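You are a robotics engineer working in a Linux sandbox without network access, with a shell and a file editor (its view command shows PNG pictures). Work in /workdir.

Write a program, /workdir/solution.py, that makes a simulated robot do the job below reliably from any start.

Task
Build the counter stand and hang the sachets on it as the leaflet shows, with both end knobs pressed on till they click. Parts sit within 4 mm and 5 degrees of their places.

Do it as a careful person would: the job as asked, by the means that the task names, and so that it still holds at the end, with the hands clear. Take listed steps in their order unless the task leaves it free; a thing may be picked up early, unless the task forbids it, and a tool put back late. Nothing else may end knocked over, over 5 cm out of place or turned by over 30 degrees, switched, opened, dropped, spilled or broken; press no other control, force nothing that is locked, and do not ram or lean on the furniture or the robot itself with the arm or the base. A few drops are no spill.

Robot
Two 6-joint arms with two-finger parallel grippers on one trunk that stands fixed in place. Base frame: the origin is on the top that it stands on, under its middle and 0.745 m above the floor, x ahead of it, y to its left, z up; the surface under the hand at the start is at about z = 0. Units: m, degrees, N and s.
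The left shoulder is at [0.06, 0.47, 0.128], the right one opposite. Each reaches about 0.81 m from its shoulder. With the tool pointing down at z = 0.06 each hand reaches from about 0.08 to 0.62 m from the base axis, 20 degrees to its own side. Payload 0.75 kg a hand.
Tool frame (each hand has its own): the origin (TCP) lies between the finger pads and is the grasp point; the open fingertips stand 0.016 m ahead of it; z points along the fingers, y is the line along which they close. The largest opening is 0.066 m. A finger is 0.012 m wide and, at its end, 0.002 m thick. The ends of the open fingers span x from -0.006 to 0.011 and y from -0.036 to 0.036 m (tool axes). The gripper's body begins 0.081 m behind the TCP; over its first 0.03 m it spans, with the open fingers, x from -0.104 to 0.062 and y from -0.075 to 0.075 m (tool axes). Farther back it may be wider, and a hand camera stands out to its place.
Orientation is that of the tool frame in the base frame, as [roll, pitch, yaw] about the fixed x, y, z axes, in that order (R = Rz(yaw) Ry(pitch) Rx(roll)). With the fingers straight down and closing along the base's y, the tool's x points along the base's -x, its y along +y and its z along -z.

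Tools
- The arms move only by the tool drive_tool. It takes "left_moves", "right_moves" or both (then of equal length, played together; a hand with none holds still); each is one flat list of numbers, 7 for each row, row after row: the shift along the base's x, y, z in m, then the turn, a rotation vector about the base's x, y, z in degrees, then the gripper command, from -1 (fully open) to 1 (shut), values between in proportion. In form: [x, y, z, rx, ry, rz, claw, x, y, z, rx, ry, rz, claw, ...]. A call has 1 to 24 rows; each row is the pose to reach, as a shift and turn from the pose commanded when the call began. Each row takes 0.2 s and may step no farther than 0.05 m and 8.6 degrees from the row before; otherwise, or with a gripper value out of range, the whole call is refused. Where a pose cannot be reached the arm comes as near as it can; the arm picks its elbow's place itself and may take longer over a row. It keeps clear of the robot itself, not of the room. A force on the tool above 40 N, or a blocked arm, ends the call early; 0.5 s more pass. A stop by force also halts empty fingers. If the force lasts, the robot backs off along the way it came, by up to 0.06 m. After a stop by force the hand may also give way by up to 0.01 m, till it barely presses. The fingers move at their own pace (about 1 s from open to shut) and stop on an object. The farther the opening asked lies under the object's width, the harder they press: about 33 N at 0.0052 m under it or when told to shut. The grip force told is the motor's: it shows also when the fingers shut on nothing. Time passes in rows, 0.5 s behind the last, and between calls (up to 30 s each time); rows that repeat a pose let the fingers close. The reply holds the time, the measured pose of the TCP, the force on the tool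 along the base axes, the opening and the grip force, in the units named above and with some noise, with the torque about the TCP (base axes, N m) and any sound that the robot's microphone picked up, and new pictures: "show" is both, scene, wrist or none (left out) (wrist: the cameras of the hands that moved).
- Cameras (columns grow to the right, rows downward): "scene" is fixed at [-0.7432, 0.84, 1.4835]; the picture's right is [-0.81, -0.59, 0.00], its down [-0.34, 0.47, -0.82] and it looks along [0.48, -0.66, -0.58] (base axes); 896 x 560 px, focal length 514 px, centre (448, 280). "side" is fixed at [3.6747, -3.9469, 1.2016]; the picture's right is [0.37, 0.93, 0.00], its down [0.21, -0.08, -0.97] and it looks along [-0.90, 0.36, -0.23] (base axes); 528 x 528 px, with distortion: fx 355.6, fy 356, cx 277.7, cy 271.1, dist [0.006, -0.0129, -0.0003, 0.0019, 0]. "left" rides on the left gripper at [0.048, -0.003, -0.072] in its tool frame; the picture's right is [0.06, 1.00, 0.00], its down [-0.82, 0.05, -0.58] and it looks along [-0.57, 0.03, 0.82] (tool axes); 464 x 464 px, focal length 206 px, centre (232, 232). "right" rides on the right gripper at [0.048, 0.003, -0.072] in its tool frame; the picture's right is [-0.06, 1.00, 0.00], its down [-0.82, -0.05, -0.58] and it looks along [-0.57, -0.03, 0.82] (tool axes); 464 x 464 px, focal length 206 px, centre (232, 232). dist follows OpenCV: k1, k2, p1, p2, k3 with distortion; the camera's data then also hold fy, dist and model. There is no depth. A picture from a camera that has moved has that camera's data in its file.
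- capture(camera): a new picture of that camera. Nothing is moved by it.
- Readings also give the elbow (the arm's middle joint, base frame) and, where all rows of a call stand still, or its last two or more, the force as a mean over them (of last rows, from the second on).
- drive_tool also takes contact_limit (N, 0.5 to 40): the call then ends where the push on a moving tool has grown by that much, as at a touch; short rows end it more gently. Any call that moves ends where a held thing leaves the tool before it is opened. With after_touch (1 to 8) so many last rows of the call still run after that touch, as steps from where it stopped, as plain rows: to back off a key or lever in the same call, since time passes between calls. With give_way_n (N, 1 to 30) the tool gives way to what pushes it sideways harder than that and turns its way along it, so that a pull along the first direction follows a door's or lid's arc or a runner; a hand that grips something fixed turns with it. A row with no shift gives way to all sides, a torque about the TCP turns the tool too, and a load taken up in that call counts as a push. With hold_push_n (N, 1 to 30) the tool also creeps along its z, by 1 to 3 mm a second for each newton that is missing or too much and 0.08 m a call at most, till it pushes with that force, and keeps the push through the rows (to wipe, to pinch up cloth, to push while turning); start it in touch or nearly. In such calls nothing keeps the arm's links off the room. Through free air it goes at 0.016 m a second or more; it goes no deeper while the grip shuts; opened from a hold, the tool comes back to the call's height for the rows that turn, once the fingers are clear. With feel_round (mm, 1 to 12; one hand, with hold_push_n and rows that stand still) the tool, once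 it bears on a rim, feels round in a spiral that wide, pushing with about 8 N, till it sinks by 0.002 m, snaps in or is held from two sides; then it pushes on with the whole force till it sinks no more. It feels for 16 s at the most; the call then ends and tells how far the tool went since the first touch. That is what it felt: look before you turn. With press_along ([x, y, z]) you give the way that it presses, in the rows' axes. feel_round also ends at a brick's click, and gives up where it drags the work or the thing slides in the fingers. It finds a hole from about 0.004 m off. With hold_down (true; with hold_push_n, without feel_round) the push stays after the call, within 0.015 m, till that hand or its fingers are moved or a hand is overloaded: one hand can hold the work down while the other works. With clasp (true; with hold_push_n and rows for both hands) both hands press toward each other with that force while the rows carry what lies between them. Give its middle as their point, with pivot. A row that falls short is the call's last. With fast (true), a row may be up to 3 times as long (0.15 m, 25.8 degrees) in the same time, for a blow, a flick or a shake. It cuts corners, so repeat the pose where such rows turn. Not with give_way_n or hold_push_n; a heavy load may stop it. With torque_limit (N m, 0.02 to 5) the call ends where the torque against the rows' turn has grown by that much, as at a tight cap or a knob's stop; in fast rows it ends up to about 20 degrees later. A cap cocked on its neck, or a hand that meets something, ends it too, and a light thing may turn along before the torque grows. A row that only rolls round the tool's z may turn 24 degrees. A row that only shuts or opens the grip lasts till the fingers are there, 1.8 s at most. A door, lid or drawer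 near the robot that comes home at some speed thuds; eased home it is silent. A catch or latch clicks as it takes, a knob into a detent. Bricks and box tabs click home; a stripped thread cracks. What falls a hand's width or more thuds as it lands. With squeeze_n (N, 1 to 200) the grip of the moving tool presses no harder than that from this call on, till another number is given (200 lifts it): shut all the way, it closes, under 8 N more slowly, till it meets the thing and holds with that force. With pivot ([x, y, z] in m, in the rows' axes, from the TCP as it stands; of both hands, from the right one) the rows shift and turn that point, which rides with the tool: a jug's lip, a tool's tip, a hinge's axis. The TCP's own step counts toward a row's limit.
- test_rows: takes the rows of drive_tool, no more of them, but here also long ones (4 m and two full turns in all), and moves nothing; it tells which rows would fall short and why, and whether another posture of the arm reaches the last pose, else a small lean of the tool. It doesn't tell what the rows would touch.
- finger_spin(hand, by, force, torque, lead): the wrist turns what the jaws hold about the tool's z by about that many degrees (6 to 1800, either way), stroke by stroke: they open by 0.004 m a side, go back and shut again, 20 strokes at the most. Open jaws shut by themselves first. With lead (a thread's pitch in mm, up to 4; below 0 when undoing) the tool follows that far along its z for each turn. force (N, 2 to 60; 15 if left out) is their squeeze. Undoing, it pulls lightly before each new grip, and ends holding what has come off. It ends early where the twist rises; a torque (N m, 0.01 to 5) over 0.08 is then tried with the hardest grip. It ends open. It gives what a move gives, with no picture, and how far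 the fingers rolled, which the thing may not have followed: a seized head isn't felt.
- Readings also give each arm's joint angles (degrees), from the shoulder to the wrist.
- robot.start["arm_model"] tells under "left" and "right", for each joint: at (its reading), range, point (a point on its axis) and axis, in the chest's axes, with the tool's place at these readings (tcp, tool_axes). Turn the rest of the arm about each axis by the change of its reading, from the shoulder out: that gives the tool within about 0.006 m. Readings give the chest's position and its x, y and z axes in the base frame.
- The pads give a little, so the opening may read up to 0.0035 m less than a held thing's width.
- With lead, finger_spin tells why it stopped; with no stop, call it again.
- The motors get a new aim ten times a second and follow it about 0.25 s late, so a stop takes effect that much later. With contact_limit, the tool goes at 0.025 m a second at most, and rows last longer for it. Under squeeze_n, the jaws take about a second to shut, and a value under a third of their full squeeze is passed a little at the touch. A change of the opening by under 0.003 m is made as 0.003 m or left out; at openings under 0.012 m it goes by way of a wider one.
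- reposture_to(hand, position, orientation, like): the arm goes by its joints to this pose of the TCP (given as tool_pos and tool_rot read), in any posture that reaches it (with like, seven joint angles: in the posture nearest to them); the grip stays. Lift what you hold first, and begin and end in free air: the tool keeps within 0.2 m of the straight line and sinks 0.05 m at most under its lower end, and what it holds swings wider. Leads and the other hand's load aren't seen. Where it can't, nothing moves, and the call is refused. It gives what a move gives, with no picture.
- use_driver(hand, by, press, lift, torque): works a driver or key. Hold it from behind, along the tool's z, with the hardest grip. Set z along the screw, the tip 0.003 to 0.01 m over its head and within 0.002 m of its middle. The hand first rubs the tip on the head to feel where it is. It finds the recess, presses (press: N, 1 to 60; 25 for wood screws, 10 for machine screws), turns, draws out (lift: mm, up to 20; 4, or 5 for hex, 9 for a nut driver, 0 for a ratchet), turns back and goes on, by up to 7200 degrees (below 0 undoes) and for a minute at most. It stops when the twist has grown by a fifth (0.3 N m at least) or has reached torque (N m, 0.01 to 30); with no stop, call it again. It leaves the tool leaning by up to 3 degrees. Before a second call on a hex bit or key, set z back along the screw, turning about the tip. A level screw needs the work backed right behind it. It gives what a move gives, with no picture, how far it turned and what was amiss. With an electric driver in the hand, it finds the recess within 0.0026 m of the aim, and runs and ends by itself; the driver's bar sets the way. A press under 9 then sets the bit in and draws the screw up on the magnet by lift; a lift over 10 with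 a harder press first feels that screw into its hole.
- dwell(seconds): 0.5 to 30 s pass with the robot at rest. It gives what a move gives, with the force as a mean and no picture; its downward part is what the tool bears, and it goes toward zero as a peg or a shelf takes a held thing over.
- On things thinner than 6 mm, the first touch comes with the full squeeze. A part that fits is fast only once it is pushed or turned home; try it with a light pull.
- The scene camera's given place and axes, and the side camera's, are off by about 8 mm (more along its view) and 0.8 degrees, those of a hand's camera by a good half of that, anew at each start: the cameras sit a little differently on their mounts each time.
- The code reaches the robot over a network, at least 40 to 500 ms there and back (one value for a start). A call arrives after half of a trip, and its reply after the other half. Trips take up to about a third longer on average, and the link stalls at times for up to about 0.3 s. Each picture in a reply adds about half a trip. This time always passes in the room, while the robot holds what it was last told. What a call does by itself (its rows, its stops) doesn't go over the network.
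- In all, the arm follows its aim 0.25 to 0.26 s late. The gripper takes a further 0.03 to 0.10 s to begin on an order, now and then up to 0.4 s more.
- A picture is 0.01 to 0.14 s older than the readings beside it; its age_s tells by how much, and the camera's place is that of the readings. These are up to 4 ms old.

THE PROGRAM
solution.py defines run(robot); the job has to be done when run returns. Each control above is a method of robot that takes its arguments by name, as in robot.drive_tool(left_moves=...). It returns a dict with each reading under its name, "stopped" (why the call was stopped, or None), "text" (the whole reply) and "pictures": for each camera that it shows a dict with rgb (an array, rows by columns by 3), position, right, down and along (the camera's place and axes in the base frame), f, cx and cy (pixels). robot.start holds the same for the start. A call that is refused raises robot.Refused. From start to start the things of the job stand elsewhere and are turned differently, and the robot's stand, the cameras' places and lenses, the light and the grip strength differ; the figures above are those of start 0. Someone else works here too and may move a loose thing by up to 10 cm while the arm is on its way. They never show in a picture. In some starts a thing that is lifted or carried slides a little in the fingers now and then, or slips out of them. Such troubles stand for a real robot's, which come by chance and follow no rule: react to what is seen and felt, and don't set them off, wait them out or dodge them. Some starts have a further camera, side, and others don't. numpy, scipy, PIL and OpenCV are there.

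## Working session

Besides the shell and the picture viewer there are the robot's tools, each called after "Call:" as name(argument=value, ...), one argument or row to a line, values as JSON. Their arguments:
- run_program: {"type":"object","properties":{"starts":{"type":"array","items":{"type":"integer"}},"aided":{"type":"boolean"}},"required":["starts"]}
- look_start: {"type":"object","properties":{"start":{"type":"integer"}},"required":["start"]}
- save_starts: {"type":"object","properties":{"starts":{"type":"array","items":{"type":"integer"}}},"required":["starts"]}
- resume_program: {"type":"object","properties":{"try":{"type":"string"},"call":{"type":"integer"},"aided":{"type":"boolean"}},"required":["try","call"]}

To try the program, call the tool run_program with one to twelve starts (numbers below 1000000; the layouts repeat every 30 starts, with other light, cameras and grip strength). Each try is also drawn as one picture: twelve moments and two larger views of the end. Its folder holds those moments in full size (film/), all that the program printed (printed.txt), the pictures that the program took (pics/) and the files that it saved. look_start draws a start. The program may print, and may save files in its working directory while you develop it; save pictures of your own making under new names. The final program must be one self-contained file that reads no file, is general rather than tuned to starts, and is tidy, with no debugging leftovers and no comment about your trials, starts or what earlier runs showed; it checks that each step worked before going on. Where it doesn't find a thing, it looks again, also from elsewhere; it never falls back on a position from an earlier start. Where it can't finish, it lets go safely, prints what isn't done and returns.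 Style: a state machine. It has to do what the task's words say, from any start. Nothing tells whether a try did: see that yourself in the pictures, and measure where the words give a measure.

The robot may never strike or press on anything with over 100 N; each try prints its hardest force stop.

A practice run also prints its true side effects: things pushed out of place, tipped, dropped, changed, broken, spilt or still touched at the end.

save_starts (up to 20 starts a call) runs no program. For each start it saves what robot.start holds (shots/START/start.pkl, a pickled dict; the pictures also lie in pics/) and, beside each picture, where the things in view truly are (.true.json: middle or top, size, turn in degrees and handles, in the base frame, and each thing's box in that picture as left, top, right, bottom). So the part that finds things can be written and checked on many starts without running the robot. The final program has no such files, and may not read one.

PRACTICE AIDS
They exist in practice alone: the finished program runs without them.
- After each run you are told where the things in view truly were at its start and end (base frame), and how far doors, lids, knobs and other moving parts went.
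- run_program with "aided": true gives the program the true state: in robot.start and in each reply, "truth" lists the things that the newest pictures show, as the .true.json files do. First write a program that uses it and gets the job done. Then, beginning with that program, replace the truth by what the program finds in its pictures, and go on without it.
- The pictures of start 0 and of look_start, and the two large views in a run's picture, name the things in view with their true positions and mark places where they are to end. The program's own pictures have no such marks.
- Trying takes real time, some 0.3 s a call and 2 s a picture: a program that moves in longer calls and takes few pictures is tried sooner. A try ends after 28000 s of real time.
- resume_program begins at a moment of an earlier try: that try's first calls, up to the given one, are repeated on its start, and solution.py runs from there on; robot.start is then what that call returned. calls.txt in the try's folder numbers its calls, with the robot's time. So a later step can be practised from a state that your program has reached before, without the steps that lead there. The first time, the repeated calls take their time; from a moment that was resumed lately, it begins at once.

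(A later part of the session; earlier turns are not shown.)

```bash
cd /workdir; cat src/80_job*
```

```text
# ----------------------------------------------------------------------------
# The job, as a state machine: each state does one thing and returns the next.
# ----------------------------------------------------------------------------
FOOT_DRAG, FOOT_LIFT = 9.0, 6.0     # N at the pin while the foot is swung

TRIALS = [radius * MM * np.array([math.cos(2.4 * k), math.sin(2.4 * k)])       # how far aside each trial on a pin is made
          for k, radius in enumerate((0, 0, 1.5, 1.5, 1.8, 2, 2.3, 2.5, 2.8, 3))]


def levelled(T, about):
    """A pose that is nearly upright, set quite upright about a point of the thing."""
    return turned(T, swing(T[:3, 2], EZ), apply(T, about)) if T[2, 2] > math.cos(4 * DEG) else T


class Job:
    MOST_TROUBLES = 1

    def __init__(self, robot):
        self.rig = Rig(robot)
        self.arms, self.bench = self.rig.arms, Bench(self.rig)
        self.planner, self.places = Planner(self.bench), leaflet()
        self.carry = self.seat = self.swing = None
        self.watched, self.troubles, self.swings = False, 0, 0

    def run(self, state):
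        while state:
            try:
                state = state()
            except Trouble as trouble:
                self.note(trouble)
                state = self.recover if self.troubles < self.MOST_TROUBLES else None

    def note(self, trouble):
        print("Trouble:", trouble)
        self.troubles += 1

    # Moves.
    def travel(self, hand, onward, opening):
        """Takes a hand, clear of everything, to the start of a joint path; the other hand makes way if need be."""
        arm, other = self.arms[hand], self.arms[other_hand(hand)]
        width = arm.width if arm.held else max(opening, arm.width)
        for making_way in (False, True):
            if making_way:
                self.rest(other.hand)
            cloud = arm_cloud(other, other.q, other.width)
            if Room(arm, [cloud]).gaps(onward[[0, -1]], width, True).min() > 0.02:
                route = self.bench.room(hand, extra=[cloud]).route(arm.q, onward[0], width)
                if route is not None:
                    return self.run_route(arm, route, opening)
        raise Trouble("no clear way was found for the %s hand" % hand)

    def run_route(self, arm, route, opening):
        arm.opening = opening
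        rows = [paced({arm.hand: part}, 0.03 if arm.held else FAST)[arm.hand] for part in route]
        self.rig.follow({arm.hand: np.vstack(rows)})
        if arm.adrift:
            self.rig.synchronise(arm.hand)
        if arm.held:
            arm.held.T = arm.tool @ arm.grip

    def rest(self, hand):
        arm, other = self.arms[hand], self.arms[other_hand(hand)]
        if np.abs(arm.q - rest_joints(arm)).max() > 2 * DEG:
            route = self.bench.room(hand, extra=[arm_cloud(other, other.q, other.width)]).route(arm.q, rest_joints(arm), arm.width)
            if route is None:
                raise Trouble("the %s hand finds no clear way back" % hand)
            self.run_route(arm, route, arm.opening)

    def approach(self, hand, hover, low, opening):
        """Travels to a tool pose from which the hand will go on to another."""
        self.travel(hand, self.arms[hand].line(hover, low), opening)

    def watch(self, hand, points, extra=(), screens=(), **wishes):
        """Brings a hand's camera to see the points; tells whether it could."""
        arm, other = self.arms[hand], self.arms[other_hand(hand)]
        room = self.bench.room(hand, extra=[arm_cloud(other, other.q, other.width), *extra])
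        for goal in self.planner.vantage(hand, points, room, screens, **wishes):
            route = room.route(arm.q, goal, arm.width)
            if route is not None:
                self.run_route(arm, route, arm.opening)
                return True
        return False

    # Looks.
    def stand(self):
        return [place.thing for place in self.places if place.thing and place.shape not in (SACHET, KNOB)]

    def sense(self, reach=0.3):
        """Looks with both hands at the carried thing and at what is to bear it."""
        hand, thing, place = self.carry.hand, self.carry.thing, self.carry.place
        target, held = apply(place.seat(), place.holes.mean(0)), self.arms[hand].held
        views = [self.bench.look(h) for h in (hand, other_hand(hand))[:1 + self.watched]]
        supports = [support.thing for support in place.supports if support.shape is not FOOT]
        seen = self.bench.align(views, self.stand(), supports + [thing] * (not held), target, reach)
        SHOT(self, views, target)  #dev
        if not seen - {thing}:
            raise Trouble("the stand is not seen where it was")
        if thing not in seen:
            raise Trouble("the %s is not seen %s" % (thing, "in the hand" if held else "on the stand"))

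    def goal(self, seat, shift):
        """The carried thing's pose at a shift from its seat."""
        return spun_like(self.carry.thing.shape, seat @ pose(shift), self.carry.thing.T)

    def miss(self, seat, shift):
        """How far each hole of the carried thing is from where that pose has it, in the seat's axes."""
        holes = self.carry.place.holes
        return (apply(self.carry.thing.T, holes) - apply(self.goal(seat, shift), holes)) @ seat[:3, :3]

    def aim(self, seat, shift):
        arm = self.arms[self.carry.hand]
        return arm.bias @ self.goal(seat, shift) @ inv(arm.grip)

    # States.
    def survey(self):
        self.bench.survey()
        return self.choose

    def choose(self):
        vacant = [place for place in self.places if place.thing is None]
        if any(thing.lost for thing in self.bench.things):
            return self.search
        if not vacant:
            return self.inspect
        if vacant[0].shape is FOOT:
            return self.clear_way
        self.carry = self.planner.next_carry(self.places, [place for place in vacant if place.step == vacant[0].step])
        return self.pick

    def search(self):
        raise Trouble("lost " + str([str(t) for t in self.bench.things if t.lost]))

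    def foot(self):
        return next(thing for thing in self.bench.things if thing.shape is FOOT)

    def clear_way(self):
        """Plans how the heavy foot is walked round to face the robot, and stands aside what is in its way."""
        foot, planner = self.foot(), self.planner
        yaw = yaw_of(foot.T[:3, 0])
        astray = max(abs(foot.T[0, 3] - STAND_X) / 0.03, abs(wrap(math.pi - yaw)) / (9 * DEG))
        if astray > 1 + 0.25 * max(self.swings - 3, 0):
            walks = planner.walks(foot)
            self.swing = cheapest(planner.swing(foot, walk) for walk in walks if walk.cost < walks[0].cost + 1.5)
            walk = self.swing or walks[0]
            swept, later = ([Thing(FOOT, foot.colour, T) for T in poses] for poses in (walk.path, walk.later))
            others = [thing for thing in self.bench.loose(self.places) if thing is not foot]
            for thing in sorted(others, key=lambda thing: -thing.middle[2]):
                if (covered([thing]) & covered(swept, 0.008)).any():
                    self.carry = planner.parking(thing, keep_out=covered(swept + later, 0.04))
                    if self.carry:
                        return self.pick
            if self.swing:
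                return self.walk
            if astray > 2:
                pins = np.vstack([apply(T, box([0], [walk.y], (0.04, 0.08, 0.12))) for T in walk.path[:4]])
                self.carry = planner.clearing(pins, others, covered(swept + later, 0.07))
                if self.carry:
                    return self.pick
        foot.T, self.places[0].thing = flat_pose(*foot.T[:2, 3], 0, yaw), foot
        return self.choose

    def walk(self):
        """Swings one end of the foot by its pin, easing its weight."""
        foot, rig, (_, _, path, _, hand, grasp) = self.foot(), self.rig, self.swing
        arm = self.arms[hand]
        self.swings += 1
        grip = inv(path[0]) @ self.take(hand, foot, grasp, path[0])
        try:
            rig.drag(hand, path @ grip, FOOT_DRAG, FOOT_LIFT)
        except Trouble as trouble:
            self.note(trouble)
        foot.T = path[norm((path @ grip - arm.tool)[:, :3, 3]).argmin()]
        rig.set_fingers(hand, grasp.opening)
        rig.move(hand, shifted(arm.tool, HOVER * EZ), speed=STEADY)
        view = self.bench.look(hand)
        foot.lost = not self.bench.sight(foot, [view], freedom(5 * MM, 2 * MM, 0.3 * DEG, 2.5 * DEG))
        SHOT(self, [view], foot.middle)  #dev
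        LOG("foot", foot.T[:2, 3] / MM, yaw_of(foot.T[:3, 0]) / DEG, "planned", path[-1][:2, 3] / MM, yaw_of(path[-1][:3, 0]) / DEG)  #dev
        return self.choose

    def take(self, hand, thing, grasp, stance):
        """Brings a hand down on a thing, steering by its camera, and closes it; gives the tool pose aimed at."""
        arm, rig = self.arms[hand], self.rig
        tips = apply(grasp.G, (FINGER_X, 0, FINGER_TIP - 8 * MM))
        self.approach(hand, shifted(stance @ grasp.G, HOVER * EZ), stance @ grasp.G, grasp.opening)
        for rise, reach in ((0.025, 1.3), (0, 0.5)):
            view = self.bench.look(hand)
            seen = self.bench.sight(thing, [view], loose_freedom(thing.shape, reach))
            SHOT(self, [view], apply(thing.T, tips))  #dev
            if not seen:
                thing.lost = True
                raise Trouble("the %s is not where it was" % thing)
            thing.T = spun_like(thing.shape, thing.T, stance)
            goal = shifted(levelled(thing.T, tips) @ grasp.G, rise * EZ)
            rig.move(hand, shifted(goal, (arm.tool[2, 3] - goal[2, 3]) * 0.7 * EZ), goal)
        rig.settle(hand, goal, np.zeros(3), 1.2 * MM)
        rig.set_fingers(hand, 0.0, grasp.squeeze)
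        LOG("grip", arm.width / MM, grasp.width / MM, (arm.tool[:3, 3] - goal[:3, 3]) / MM)  #dev
        if not -4.5 * MM < arm.width - grasp.width < 3 * MM:
            raise Trouble("the fingers did not close on the %s" % thing)
        return goal

    def pick(self):
        _, hand, thing, grasp, stance, _, place = self.carry
        arm = self.arms[hand]
        goal = self.take(hand, thing, grasp, stance)
        arm.held, arm.grasp = thing, grasp
        arm.grip = shifted(inv(grasp.G), (inv(arm.tool) @ goal)[:3, 3] * (1, 0, 1))
        self.rig.move(hand, shifted(arm.tool, HOVER * EZ), speed=STEADY)
        view = self.bench.look(hand)
        seen = self.bench.measure_grip(arm, [view], 1.0)
        SHOT(self, [view], thing.middle)  #dev
        if not seen:
            raise Trouble("the %s is not seen in the hand" % thing)
        return self.bring if place else self.park

    def let_go(self):
        arm = self.arms[self.carry.hand]
        thing, grasp = arm.held, arm.grasp
        back = (arm.tool @ arm.grip)[:3, :3] @ grasp.back
        arm.held = None
        self.rig.set_fingers(arm.hand, grasp.opening)
        self.rig.move(arm.hand, shifted(arm.tool, HOVER * back), speed=SLOW * 1.5)
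        return thing

    def park(self):
        hand, goal = self.carry.hand, self.carry.goal
        arm, thing = self.arms[hand], self.carry.thing
        self.approach(hand, shifted(goal, HOVER * EZ) @ inv(arm.grip), goal @ inv(arm.grip), 0.0)
        view = self.bench.look(hand)
        if not self.bench.measure_grip(arm, [view], 1.0):
            raise Trouble("the %s is not seen in the hand" % thing)
        self.rig.move(hand, shifted(goal, 8 * MM * EZ) @ inv(arm.grip))
        self.rig.move(hand, shifted(goal, -3 * MM * EZ) @ inv(arm.grip), speed=CREEP, free=False)
        thing.T, thing.parked = arm.tool @ arm.grip, thing.parked + 1
        LOG("parked at", thing.T[:3, 3] / MM)  #dev
        self.let_go()
        view = self.bench.look(hand)
        thing.lost = not self.bench.sight(thing, [view], loose_freedom(thing.shape, 0.6))
        SHOT(self, [view], thing.middle)  #dev
        return self.choose

    def bring(self):
        """Carries the thing to just before its place, and the other hand to where it sees both."""
        hand, thing, place = self.carry.hand, self.carry.thing, self.carry.place
        arm, seat = self.arms[hand], place.seat()
        final = self.carry.goal @ inv(arm.grip)
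        self.approach(hand, shifted(final, seat[:3, :3] @ place.ready), final, 0.0)
        way = arm.line(arm.tool, final, shifted(final, HOVER * self.carry.goal[:3, :3] @ arm.grasp.back))
        eye = (arm.tool @ arm.model.mount())[:3, 3]
        holes = apply(seat @ pose(place.poised), place.holes)
        hole = holes[np.argmin((holes - eye) @ (arm.tool @ arm.model.mount())[:3, 2])]
        self.watched = self.watch(
            other_hand(hand), hole + 12 * MM * SPHERE, [arm_cloud(arm, way[::3], arm.grasp.opening)],
            hand_planes(arm.tool, arm.width) + [planes for other in self.bench.present() if other is not thing for planes in other.planes()],
            unlike=[unit(hole - eye), unit((hole - eye) * (1, 1, 0))])
        for arm in self.arms.values():
            arm.bias = np.eye(4)
        self.sense(1.0)
        self.sense(0.6)
        return self.engage

    def engage(self):
        """Lines the holes up with the pins or the peg and tries them on, a little aside if they bear on the tips."""
        hand, place = self.carry.hand, self.carry.place
        arm, along = self.arms[hand], np.argmax(np.abs(place.ready))
        across = [axis for axis in range(3) if axis != along]
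        for attempt, step in enumerate(TRIALS):
            aside = np.insert(step, along, 0)
            for _ in range(4 if attempt < 2 else 2):
                self.seat = place.seat()
                self.rig.move(hand, self.aim(self.seat, place.poised + aside))
                self.sense()
                miss = self.miss(place.seat(), place.poised + aside)
                LOG("poised", miss / MM, angle(arm.held.T[:3, 2], EZ) / DEG)  #dev
                if norm(miss[:, across]).max() < 1.0 * MM and np.abs(miss[:, along]).max() < 2.5 * MM:
                    break
            self.seat = place.seat() @ pose(aside)
            self.rig.move(hand, *[self.aim(self.seat, shift) for shift in place.entry], speed=CREEP, free=False)
            self.sense()
            miss = self.miss(place.seat(), place.entry[-1])
            LOG("entry", miss / MM, angle(arm.held.T[:3, 2], EZ) / DEG)  #dev
            if miss[:, along].max() < 3.5 * MM and norm(miss[:, across]).max() < 5 * MM:
                return self.lower
            self.rig.move(hand, shifted(arm.tool, self.seat[:3, :3] @ (place.poised - place.entry[-1]) * 0.5), free=False)
        raise Trouble("the %s does not go on" % arm.held)

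    def lower(self):
        """Runs the thing home, lets go and checks that it sits in its place."""
        hand, thing, place = self.carry.hand, self.carry.thing, self.carry.place
        arm = self.arms[hand]
        self.rig.move(hand, *[self.aim(self.seat, shift) for shift in place.onward], speed=CREEP, free=False)
        self.sense()
        LOG("home", self.miss(place.seat(), np.zeros(3)) / MM, angle(thing.T[:3, 2], EZ) / DEG)  #dev
        if thing.shape is KNOB:
            rest = arm.q
            for force in (8, 14, 20, 26, 32):
                reply = self.rig.push(hand, rest, -force * EZ)
                self.sense()
                LOG("push", force, [line for line in reply["text"].split("\n") if "sound" in line or "click" in line], self.miss(place.seat(), np.zeros(3)) / MM)  #dev
                if "click" in reply["text"]:
                    break
        self.let_go()
        self.sense(1.5)
        miss = self.miss(place.seat(), np.zeros(3))
        LOG("left", miss / MM, angle(thing.T[:3, 2], EZ) / DEG, yaw_of(self.goal(place.seat(), np.zeros(3))[:3, :3].T @ thing.T[:3, 0]) / DEG)  #dev
        if norm(miss).max() > 6 * MM:
            raise Trouble("the %s does not sit in its place" % thing)
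        place.thing = thing
        return self.choose

    def inspect(self):
        for hand in HANDS:
            self.rest(hand)

    def recover(self):
        return None


def run(robot):
    job = Job(robot)
    job.run(job.survey)
```

```bash
cd /workdir; cat src/10_geom.py src/30_motion.py
```

```text
import functools
import itertools
import math
from collections import namedtuple

import cv2
import numpy as np
from scipy import ndimage, sparse
from scipy.sparse.csgraph import connected_components
from scipy.spatial import ConvexHull, cKDTree
from scipy.spatial.transform import Rotation

cv2.setNumThreads(1)

# ----------------------------------------------------------------------------
# Geometry.  Poses are 4 x 4 matrices; lengths are metres, angles radians.
# ----------------------------------------------------------------------------
MM = 1e-3
DEG = math.pi / 180
EX, EY, EZ = np.eye(3)


def unit(v):
    v = np.asarray(v, float)
    return v / np.maximum(np.linalg.norm(v, axis=-1, keepdims=True), 1e-12)


def norm(v):
    return np.linalg.norm(v, axis=-1)


def skew(v):
    s = np.zeros(v.shape[:-1] + (3, 3))
    s[..., 0, 1], s[..., 0, 2], s[..., 1, 2] = -v[..., 2], v[..., 1], -v[..., 0]
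    return s - s.swapaxes(-1, -2)


def rot(rotvec):
    return cv2.Rodrigues(np.asarray(rotvec, float).reshape(3, 1))[0]


def rotvec(R):
    return Rotation.from_matrix(R).as_rotvec()


def axis_rot(axis, angle):
    """Turn(s) about the coordinate axis 0, 1 or 2."""
    c, s = np.cos(angle), np.sin(angle)
    i, j = (axis + 1) % 3, (axis + 2) % 3
    R = np.zeros(np.shape(angle) + (3, 3))
    R[..., axis, axis] = 1
    R[..., i, i], R[..., j, j], R[..., j, i], R[..., i, j] = c, c, s, -s
    return R


def pose(p=(0, 0, 0), R=np.eye(3)):
    p, R = np.asarray(p, float), np.asarray(R, float)
    T = np.zeros(np.broadcast_shapes(p.shape[:-1], R.shape[:-2]) + (4, 4))
    T[..., :3, :3], T[..., :3, 3], T[..., 3, 3] = R, p, 1
    return T


def flat_pose(x, y, z, yaw):
    return pose((x, y, z), axis_rot(2, yaw))


def inv(T):
    Rt = T[..., :3, :3].swapaxes(-1, -2)
    return pose(-(Rt @ T[..., :3, 3:])[..., 0], Rt)


def apply(T, points):
    return np.asarray(points, float) @ T[:3, :3].T + T[:3, 3]


def shifted(T, d):
    T = T.copy()
    T[..., :3, 3] += d
    return T


def turned(T, R, about):
    """T turned by R (base axes) about a point."""
    return pose(about - R @ about, R) @ T


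def blend(A, B, s):
    turn = rotvec(B[:3, :3] @ A[:3, :3].T)
    return pose(A[:3, 3] + s * (B[:3, 3] - A[:3, 3]), rot(s * turn) @ A[:3, :3])


def gap(A, B):
    """Distance and angle between two poses."""
    cos = (np.sum(A[:3, :3] * B[:3, :3]) - 1) / 2
    return norm(A[:3, 3] - B[:3, 3]), math.acos(np.clip(cos, -1, 1))


def angle(u, v):
    return math.acos(np.clip(unit(u) @ unit(v), -1, 1))


def wrap(a):
    return (a + math.pi) % (2 * math.pi) - math.pi


def yaw_of(v):
    return math.atan2(v[1], v[0])


def frame(z, x):
    """Axes with the given z and with x as near as can be to the given x."""
    z = unit(z)
    x = unit(np.asarray(x, float) - z * (z @ x))
    return np.column_stack([x, np.cross(z, x), z])


def swing(u, v):
    """The smallest turn that takes direction u to direction v."""
    return rot(unit(np.cross(u, v)) * angle(u, v))


def hand_axes(yaw, lean=0.0, roll=0.0):
    """Fingers down, leaning toward `yaw`; unrolled, the camera looks that way too."""
    return axis_rot(2, yaw) @ axis_rot(1, math.pi - lean) @ axis_rot(2, roll)


# ----------------------------------------------------------------------------
# Arm kinematics.  Joints: waist, shoulder, elbow, forearm, wrist, tool roll.
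# ----------------------------------------------------------------------------
HANDS = ("left", "right")
SHOULDER = {"left": np.array([0.06, 0.47, 0.128]), "right": np.array([0.06, -0.47, 0.128])}
JOINT_SIGN = {"left": np.array([-1, 1, 1, -1, 1, -1]), "right": np.ones(6)}
UPPER_ARM = np.array([0.05955, 0.0, 0.3])
FOREARM, HAND_LENGTH = 0.3, 0.1997
TOOL_AXES = np.array([[0, 0, 1.0], [0, 1, 0], [-1, 0, 0]])
JOINT_LOW = np.array([-170, -98, 14, -165, -100, -170]) * DEG
JOINT_HIGH = np.array([170, 66, 168, 165, 122, 170]) * DEG


def chain(hand, q):
    """Elbow, wrist, joint axes and tool pose; q may be a stack of joint vectors."""
    A0 = axis_rot(2, q[..., 0])
    elbow = SHOULDER[hand] + A0 @ axis_rot(1, q[..., 1]) @ UPPER_ARM
    A2 = A0 @ axis_rot(1, q[..., 1] + q[..., 2] - math.pi / 2)
    wrist = elbow + A2[..., 0] * FOREARM
    A4 = A2 @ axis_rot(0, q[..., 3]) @ axis_rot(1, q[..., 4])
    axes = np.stack([A0[..., 2], A0[..., 1], A0[..., 1], A2[..., 0], A4[..., 1], A4[..., 0]], -2)
    tool = pose(wrist + A4[..., 0] * HAND_LENGTH, A4 @ axis_rot(0, q[..., 5]) @ TOOL_AXES)
    return elbow, wrist, axes, tool


def fk(hand, q):
    return chain(hand, q)[3]


def ik(hand, T):
    """Joints for tool pose(s), elbow up and wrist bent down; NaN out of reach."""
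    w = T[..., :3, 3] - T[..., :3, 2] * HAND_LENGTH - SHOULDER[hand]
    r, d, a = np.hypot(w[..., 0], w[..., 1]), norm(w), norm(UPPER_ARM)
    cos = (a * a + d * d - FOREARM ** 2) / (2 * a * d)
    rise = np.arctan2(w[..., 2], r) + np.arccos(np.where(np.abs(cos) <= 1, cos, np.nan))
    q0 = np.arctan2(w[..., 1], w[..., 0])
    q1 = math.pi / 2 - rise - math.atan2(UPPER_ARM[0], UPPER_ARM[2])
    slope = np.arctan2(w[..., 2] - a * np.sin(rise), r - a * np.cos(rise))
    M = (axis_rot(2, q0) @ axis_rot(1, -slope)).swapaxes(-1, -2) @ T[..., :3, :3] @ TOOL_AXES.T
    return np.stack([q0, q1, math.pi / 2 - q1 - slope,
                     np.arctan2(M[..., 1, 0], -M[..., 2, 0]),
                     np.arccos(np.clip(M[..., 0, 0], -1, 1)),
                     np.arctan2(M[..., 0, 1], M[..., 0, 2])], -1)


def moments(hand, q, loads):
    """The joint torques of forces (last joint that bears it, force, place), given the arm's points."""
    elbow, wrist, axes, tool = chain(hand, q)
    shoulder = SHOULDER[hand] + 0 * elbow
    points = np.stack([shoulder, shoulder, elbow, elbow, wrist, wrist], -2)
    return sum((np.arange(6) <= last) * np.sum(axes * np.cross(at[..., None, :] - points, force), -1)
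               for last, force, at in loads(shoulder, elbow, wrist, tool))


def gravity_torque(hand, q, load=0.0):
    """What the arm's weight and a load at the TCP (kg) put on each joint."""
    return -moments(hand, q, lambda shoulder, elbow, wrist, tool: [
        (1, 0.8 * 9.8 * EZ, 0.4 * shoulder + 0.6 * elbow), (2, 0.6 * 9.8 * EZ, 0.55 * elbow + 0.45 * wrist),
        (5, 0.75 * 9.8 * EZ, tool[..., :3, :] @ (-0.012, 0, -0.125, 1)), (5, load * 9.8 * EZ, tool[..., :3, 3])])


def push_torque(hand, q, force):
    """What the joints must give for the TCP to push with a force."""
    return moments(hand, q, lambda shoulder, elbow, wrist, tool: [(5, force, tool[..., :3, 3])])


def read_tool(reply, hand):
    R = Rotation.from_euler("xyz", reply[hand + "_tool_rot"], degrees=True).as_matrix()
    return pose(reply[hand + "_tool_pos"], R)


def read_camera(picture):
    axes = np.array([picture["right"], picture["down"], picture["along"]], float).T
    return pose(picture["position"], Rotation.from_matrix(axes).as_matrix())


# ----------------------------------------------------------------------------
# Motion.  Paths are rows of read joints.  The joints sag and stick, so the
# commands lead the path by what gravity and friction will take away.
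# ----------------------------------------------------------------------------
class Trouble(Exception):
    """A step did not come off; the state machine looks again and goes on from what it sees."""


ROW_SHIFT, ROW_TURN, ROWS_PER_CALL = 0.05, 8.6 * DEG, 24
WIDEST = 0.066
FAST, STEADY, SLOW, CREEP = 0.04, 0.02, 0.008, 0.003      # metres a row


def divided(path, step=1.5 * DEG):
    """The same joint path with points no farther apart than `step`."""
    path = np.asarray(path, float)
    parts = [np.linspace(a, b, int(np.abs(b - a).max() / step) + 2)[1:] for a, b in zip(path, path[1:])]
    return np.vstack([path[:1]] + parts)


def strides(hand, path):
    """The tool's shift and turn from each point of a joint path to the next."""
    T = fk(hand, np.asarray(path))
    cos = (np.sum(T[1:, :3, :3] * T[:-1, :3, :3], (1, 2)) - 1) / 2
    return norm(np.diff(T[:, :3, 3], axis=0)), np.arccos(np.clip(cos, -1, 1))


def paced(paths, speed):
    """Joint paths cut into equally many rows that start and end gently."""
    paths = {hand: divided(path) for hand, path in paths.items()}
    effort = {}
    for hand, path in paths.items():
        shift, turn = strides(hand, path)
        turn = np.maximum(turn, 0.7 * np.abs(np.diff(path, axis=0)).max(1))
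        effort[hand] = np.r_[0, np.cumsum(np.maximum(shift / speed, turn / min(7 * DEG, 6 * speed)) + 1e-9)]
    rows = np.arange(math.ceil(max(e[-1] for e in effort.values()) + (1.2 if speed > SLOW else 0))) + 0.5
    share = np.cumsum(np.minimum(np.minimum(rows, rows[::-1]) + 0.3, 1.8 if speed > SLOW else 0.5))
    return {hand: np.column_stack([np.interp(share / share[-1] * effort[hand][-1], effort[hand], joint)
                                   for joint in path.T]) for hand, path in paths.items()}


class Arm:
    """One arm: its model, its latest readings, what it was last told and what it holds."""
    SAG = np.array([0.18, 0.18, 0.155, 0.9, 0.7, 3.0]) * DEG       # per N m
    FRICTION = np.array([0.19, 0.23, 0.14, 0.24, 0.22, 0.24]) * DEG
    FRICTION_PER_LOAD = np.array([0, 0.084, 0.097, 0, 0, 0]) * DEG

    def __init__(self, hand, start):
        self.hand = hand
        self.model = ArmModel(hand, inv(read_tool(start, hand)) @ read_camera(start["pictures"][hand]))
        self.read(start)
        self.opening = self.width
        self.held = self.grasp = self.grip = None       # the thing in the fingers, how, and its pose in the tool frame
        self.bias = np.eye(4)                   # takes poses on the stand to this arm's own reckoning
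        self.trim = np.zeros((3, 6))            # learnt leads for joints that go back, rest and go forth
        self.way = np.zeros(6, int)
        self.command, self.adrift = self.lead(self.q, self.way), True

    def read(self, reply):
        self.q = ik(self.hand, read_tool(reply, self.hand))
        self.width = reply[self.hand + "_width"]

    @property
    def tool(self):
        return self.model.tool(self.q)

    def lead(self, q, way):
        """The command under which joints that move the given ways (-1, 0, 1) come to rest at q."""
        torque = gravity_torque(self.hand, q, self.held.shape.mass if self.held else 0.0)
        friction = self.FRICTION + self.FRICTION_PER_LOAD * np.abs(torque)
        return q - self.SAG * torque + way * friction + self.trim[way + 1, np.arange(6)]

    def commands(self, rows):
        """Commands for the rows of a path, and for coming to rest at its end."""
        reached, commands, self.way = self.q, [], np.zeros(6, int)
        for q in rows:
            moves = np.abs(q - reached) > 0.04 * DEG
            self.way, reached = np.where(moves, np.sign(q - reached), self.way).astype(int), np.where(moves, q, reached)
            commands.append(self.lead(q, self.way))
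        return np.array(commands + commands[-1:] * 2 + [self.lead(rows[-1], 0 * self.way)])

    def learn(self, goal):
        """Trims the leads by what a move through free air has missed its goal."""
        miss = goal - self.q
        self.adrift |= np.abs(miss).max() > 1.5 * DEG
        lesson = 0.8 * np.clip(miss, -0.6 * DEG, 0.6 * DEG) - 0.6 * np.clip(miss, -0.2 * DEG, 0.2 * DEG)
        for side in (-1, 1):
            self.trim[side + 1] += lesson * np.abs(self.way) * (0.7 + 0.3 * side * self.way)
        self.trim = np.clip(self.trim, -0.6 * DEG, 0.6 * DEG)
        self.trim[1] = (self.trim[0] + self.trim[2]) / 2

    def line(self, *poses):
        """Joint path along straight lines through true tool poses."""
        steps = [poses[0]]
        for a, b in zip(poses, poses[1:]):
            distance, turn = gap(a, b)
            steps += [blend(a, b, s) for s in np.linspace(0, 1, int(max(distance / 0.01, turn / (3 * DEG))) + 2)[1:]]
        path = self.model.joints(np.array(steps))
        if not np.all((path > JOINT_LOW - 3 * DEG) & (path < JOINT_HIGH + 3 * DEG)):
            raise Trouble("a move of the %s hand is out of reach" % self.hand)
        return path


class Rig:
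    """The robot's controls, with both arms' state kept up to date."""

    def __init__(self, robot):
        self.robot = robot
        self.arms = {hand: Arm(hand, robot.start) for hand in HANDS}

    def call(self, name, **arguments):
        try:
            reply = getattr(self.robot, name)(**arguments)
        except self.robot.Refused as refusal:
            raise Trouble("%s was refused: %s" % (name, refusal))
        for hand, arm in self.arms.items():
            if hand + "_tool_pos" in reply:
                arm.read(reply)
        return reply

    def play(self, commands, show="none", **options):
        """Sends equally long joint commands as rows, in as many calls as they need."""
        commands = {hand: np.vstack([self.arms[hand].command, c]) for hand, c in commands.items()}
        pieces = np.max([np.maximum(shift / ROW_SHIFT, turn / ROW_TURN) for shift, turn in
                         (strides(hand, c) for hand, c in commands.items())], 0) // 0.97 + 1
        at = np.concatenate([i + np.arange(1, n + 1) / n for i, n in enumerate(pieces)])
        calls = np.array_split(at, math.ceil(len(at) / ROWS_PER_CALL))
        for part in calls:
            moves = {}
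            for hand, c in commands.items():
                arm = self.arms[hand]
                rows = np.column_stack([np.interp(part, np.arange(len(c)), joint) for joint in c.T])
                begin, poses = fk(hand, arm.command), fk(hand, rows)
                turns = rotvec(poses[:, :3, :3] @ begin[:3, :3].T) / DEG
                claw = np.full(len(rows), np.clip(1 - 2 * arm.opening / WIDEST, -1, 1))
                moves[hand + "_moves"] = np.column_stack([poses[:, :3, 3] - begin[:3, 3], turns, claw]).ravel().tolist()
                arm.command = rows[-1]
            reply = self.call("drive_tool", **moves, **options, show=show if part is calls[-1] else "none")
            if reply["stopped"]:
                for hand in commands:
                    arm = self.arms[hand]
                    arm.command, arm.adrift = arm.q, True
                raise Trouble("the move was stopped: %s" % reply["stopped"])
        return reply

    def follow(self, rows, free=True, **options):
        """Runs paced rows; `free` says that nothing is meant to be touched on the way."""
        reply = self.play({hand: self.arms[hand].commands(r) for hand, r in rows.items()}, **options)
        if free:
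            for hand, r in rows.items():
                self.arms[hand].learn(r[-1])
        return reply

    def move(self, hand, *poses, speed=SLOW, free=True):
        """Moves in straight lines through true tool poses."""
        arm = self.arms[hand]
        return self.follow(paced({hand: arm.line(arm.tool, *poses)}, speed), free)

    def settle(self, hand, goal, point, tolerance):
        """Nudges the hand until a point that rides with it (tool frame) is where the goal has it."""
        for _ in range(3):
            if norm(apply(self.arms[hand].tool, point) - apply(goal, point)).max() > tolerance:
                self.move(hand, goal)

    def set_fingers(self, hand, opening, squeeze=200):
        """Opens or shuts the fingers with the arm at rest."""
        self.arms[hand].opening = opening
        return self.play({hand: [self.arms[hand].command] * 3}, squeeze_n=squeeze)

    def push(self, hand, rest, force):
        """Presses with a force (N, base axes) from the joints `rest`, then lets off."""
        arm = self.arms[hand]
        torque = push_torque(hand, rest, force)
        way = np.where(np.abs(torque) > 0.3, np.sign(torque), 0).astype(int)
        rows = [arm.lead(rest, way) + share * arm.SAG * torque for share in (0.3, 0.6, 0.8, 1, 1, 1, 1)]
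        return self.play({hand: rows + [arm.lead(rest, 0 * way)]})

    def drag(self, hand, tools, pull, lift):
        """Runs slowly through true tool poses against a load that takes `pull` along the way and `lift` upward."""
        arm = self.arms[hand]
        rows = paced({hand: arm.model.joints(tools)}, 4 * MM)[hand]
        forces = pull * unit(np.gradient(arm.model.tool(rows)[:, :3, 3], axis=0)) + lift * EZ
        commands = arm.commands(rows)
        commands[:len(rows)] += [arm.SAG * push_torque(hand, q, force) for q, force in zip(rows, forces)]
        return self.play({hand: np.vstack([np.linspace(arm.command, commands[0], 4)[1:-1], commands])})

    def synchronise(self, hand):
        """Commands the present pose outright, so that what the arm was last told is known."""
        arm = self.arms[hand]
        arm.trim[:] = 0
        command = arm.lead(arm.q, 0 * arm.way)
        T = fk(hand, command)
        self.call("reposture_to", hand=hand, position=T[:3, 3].tolist(),
                  orientation=Rotation.from_matrix(T[:3, :3]).as_euler("xyz", degrees=True).tolist())
        arm.command, arm.adrift = command, False
```

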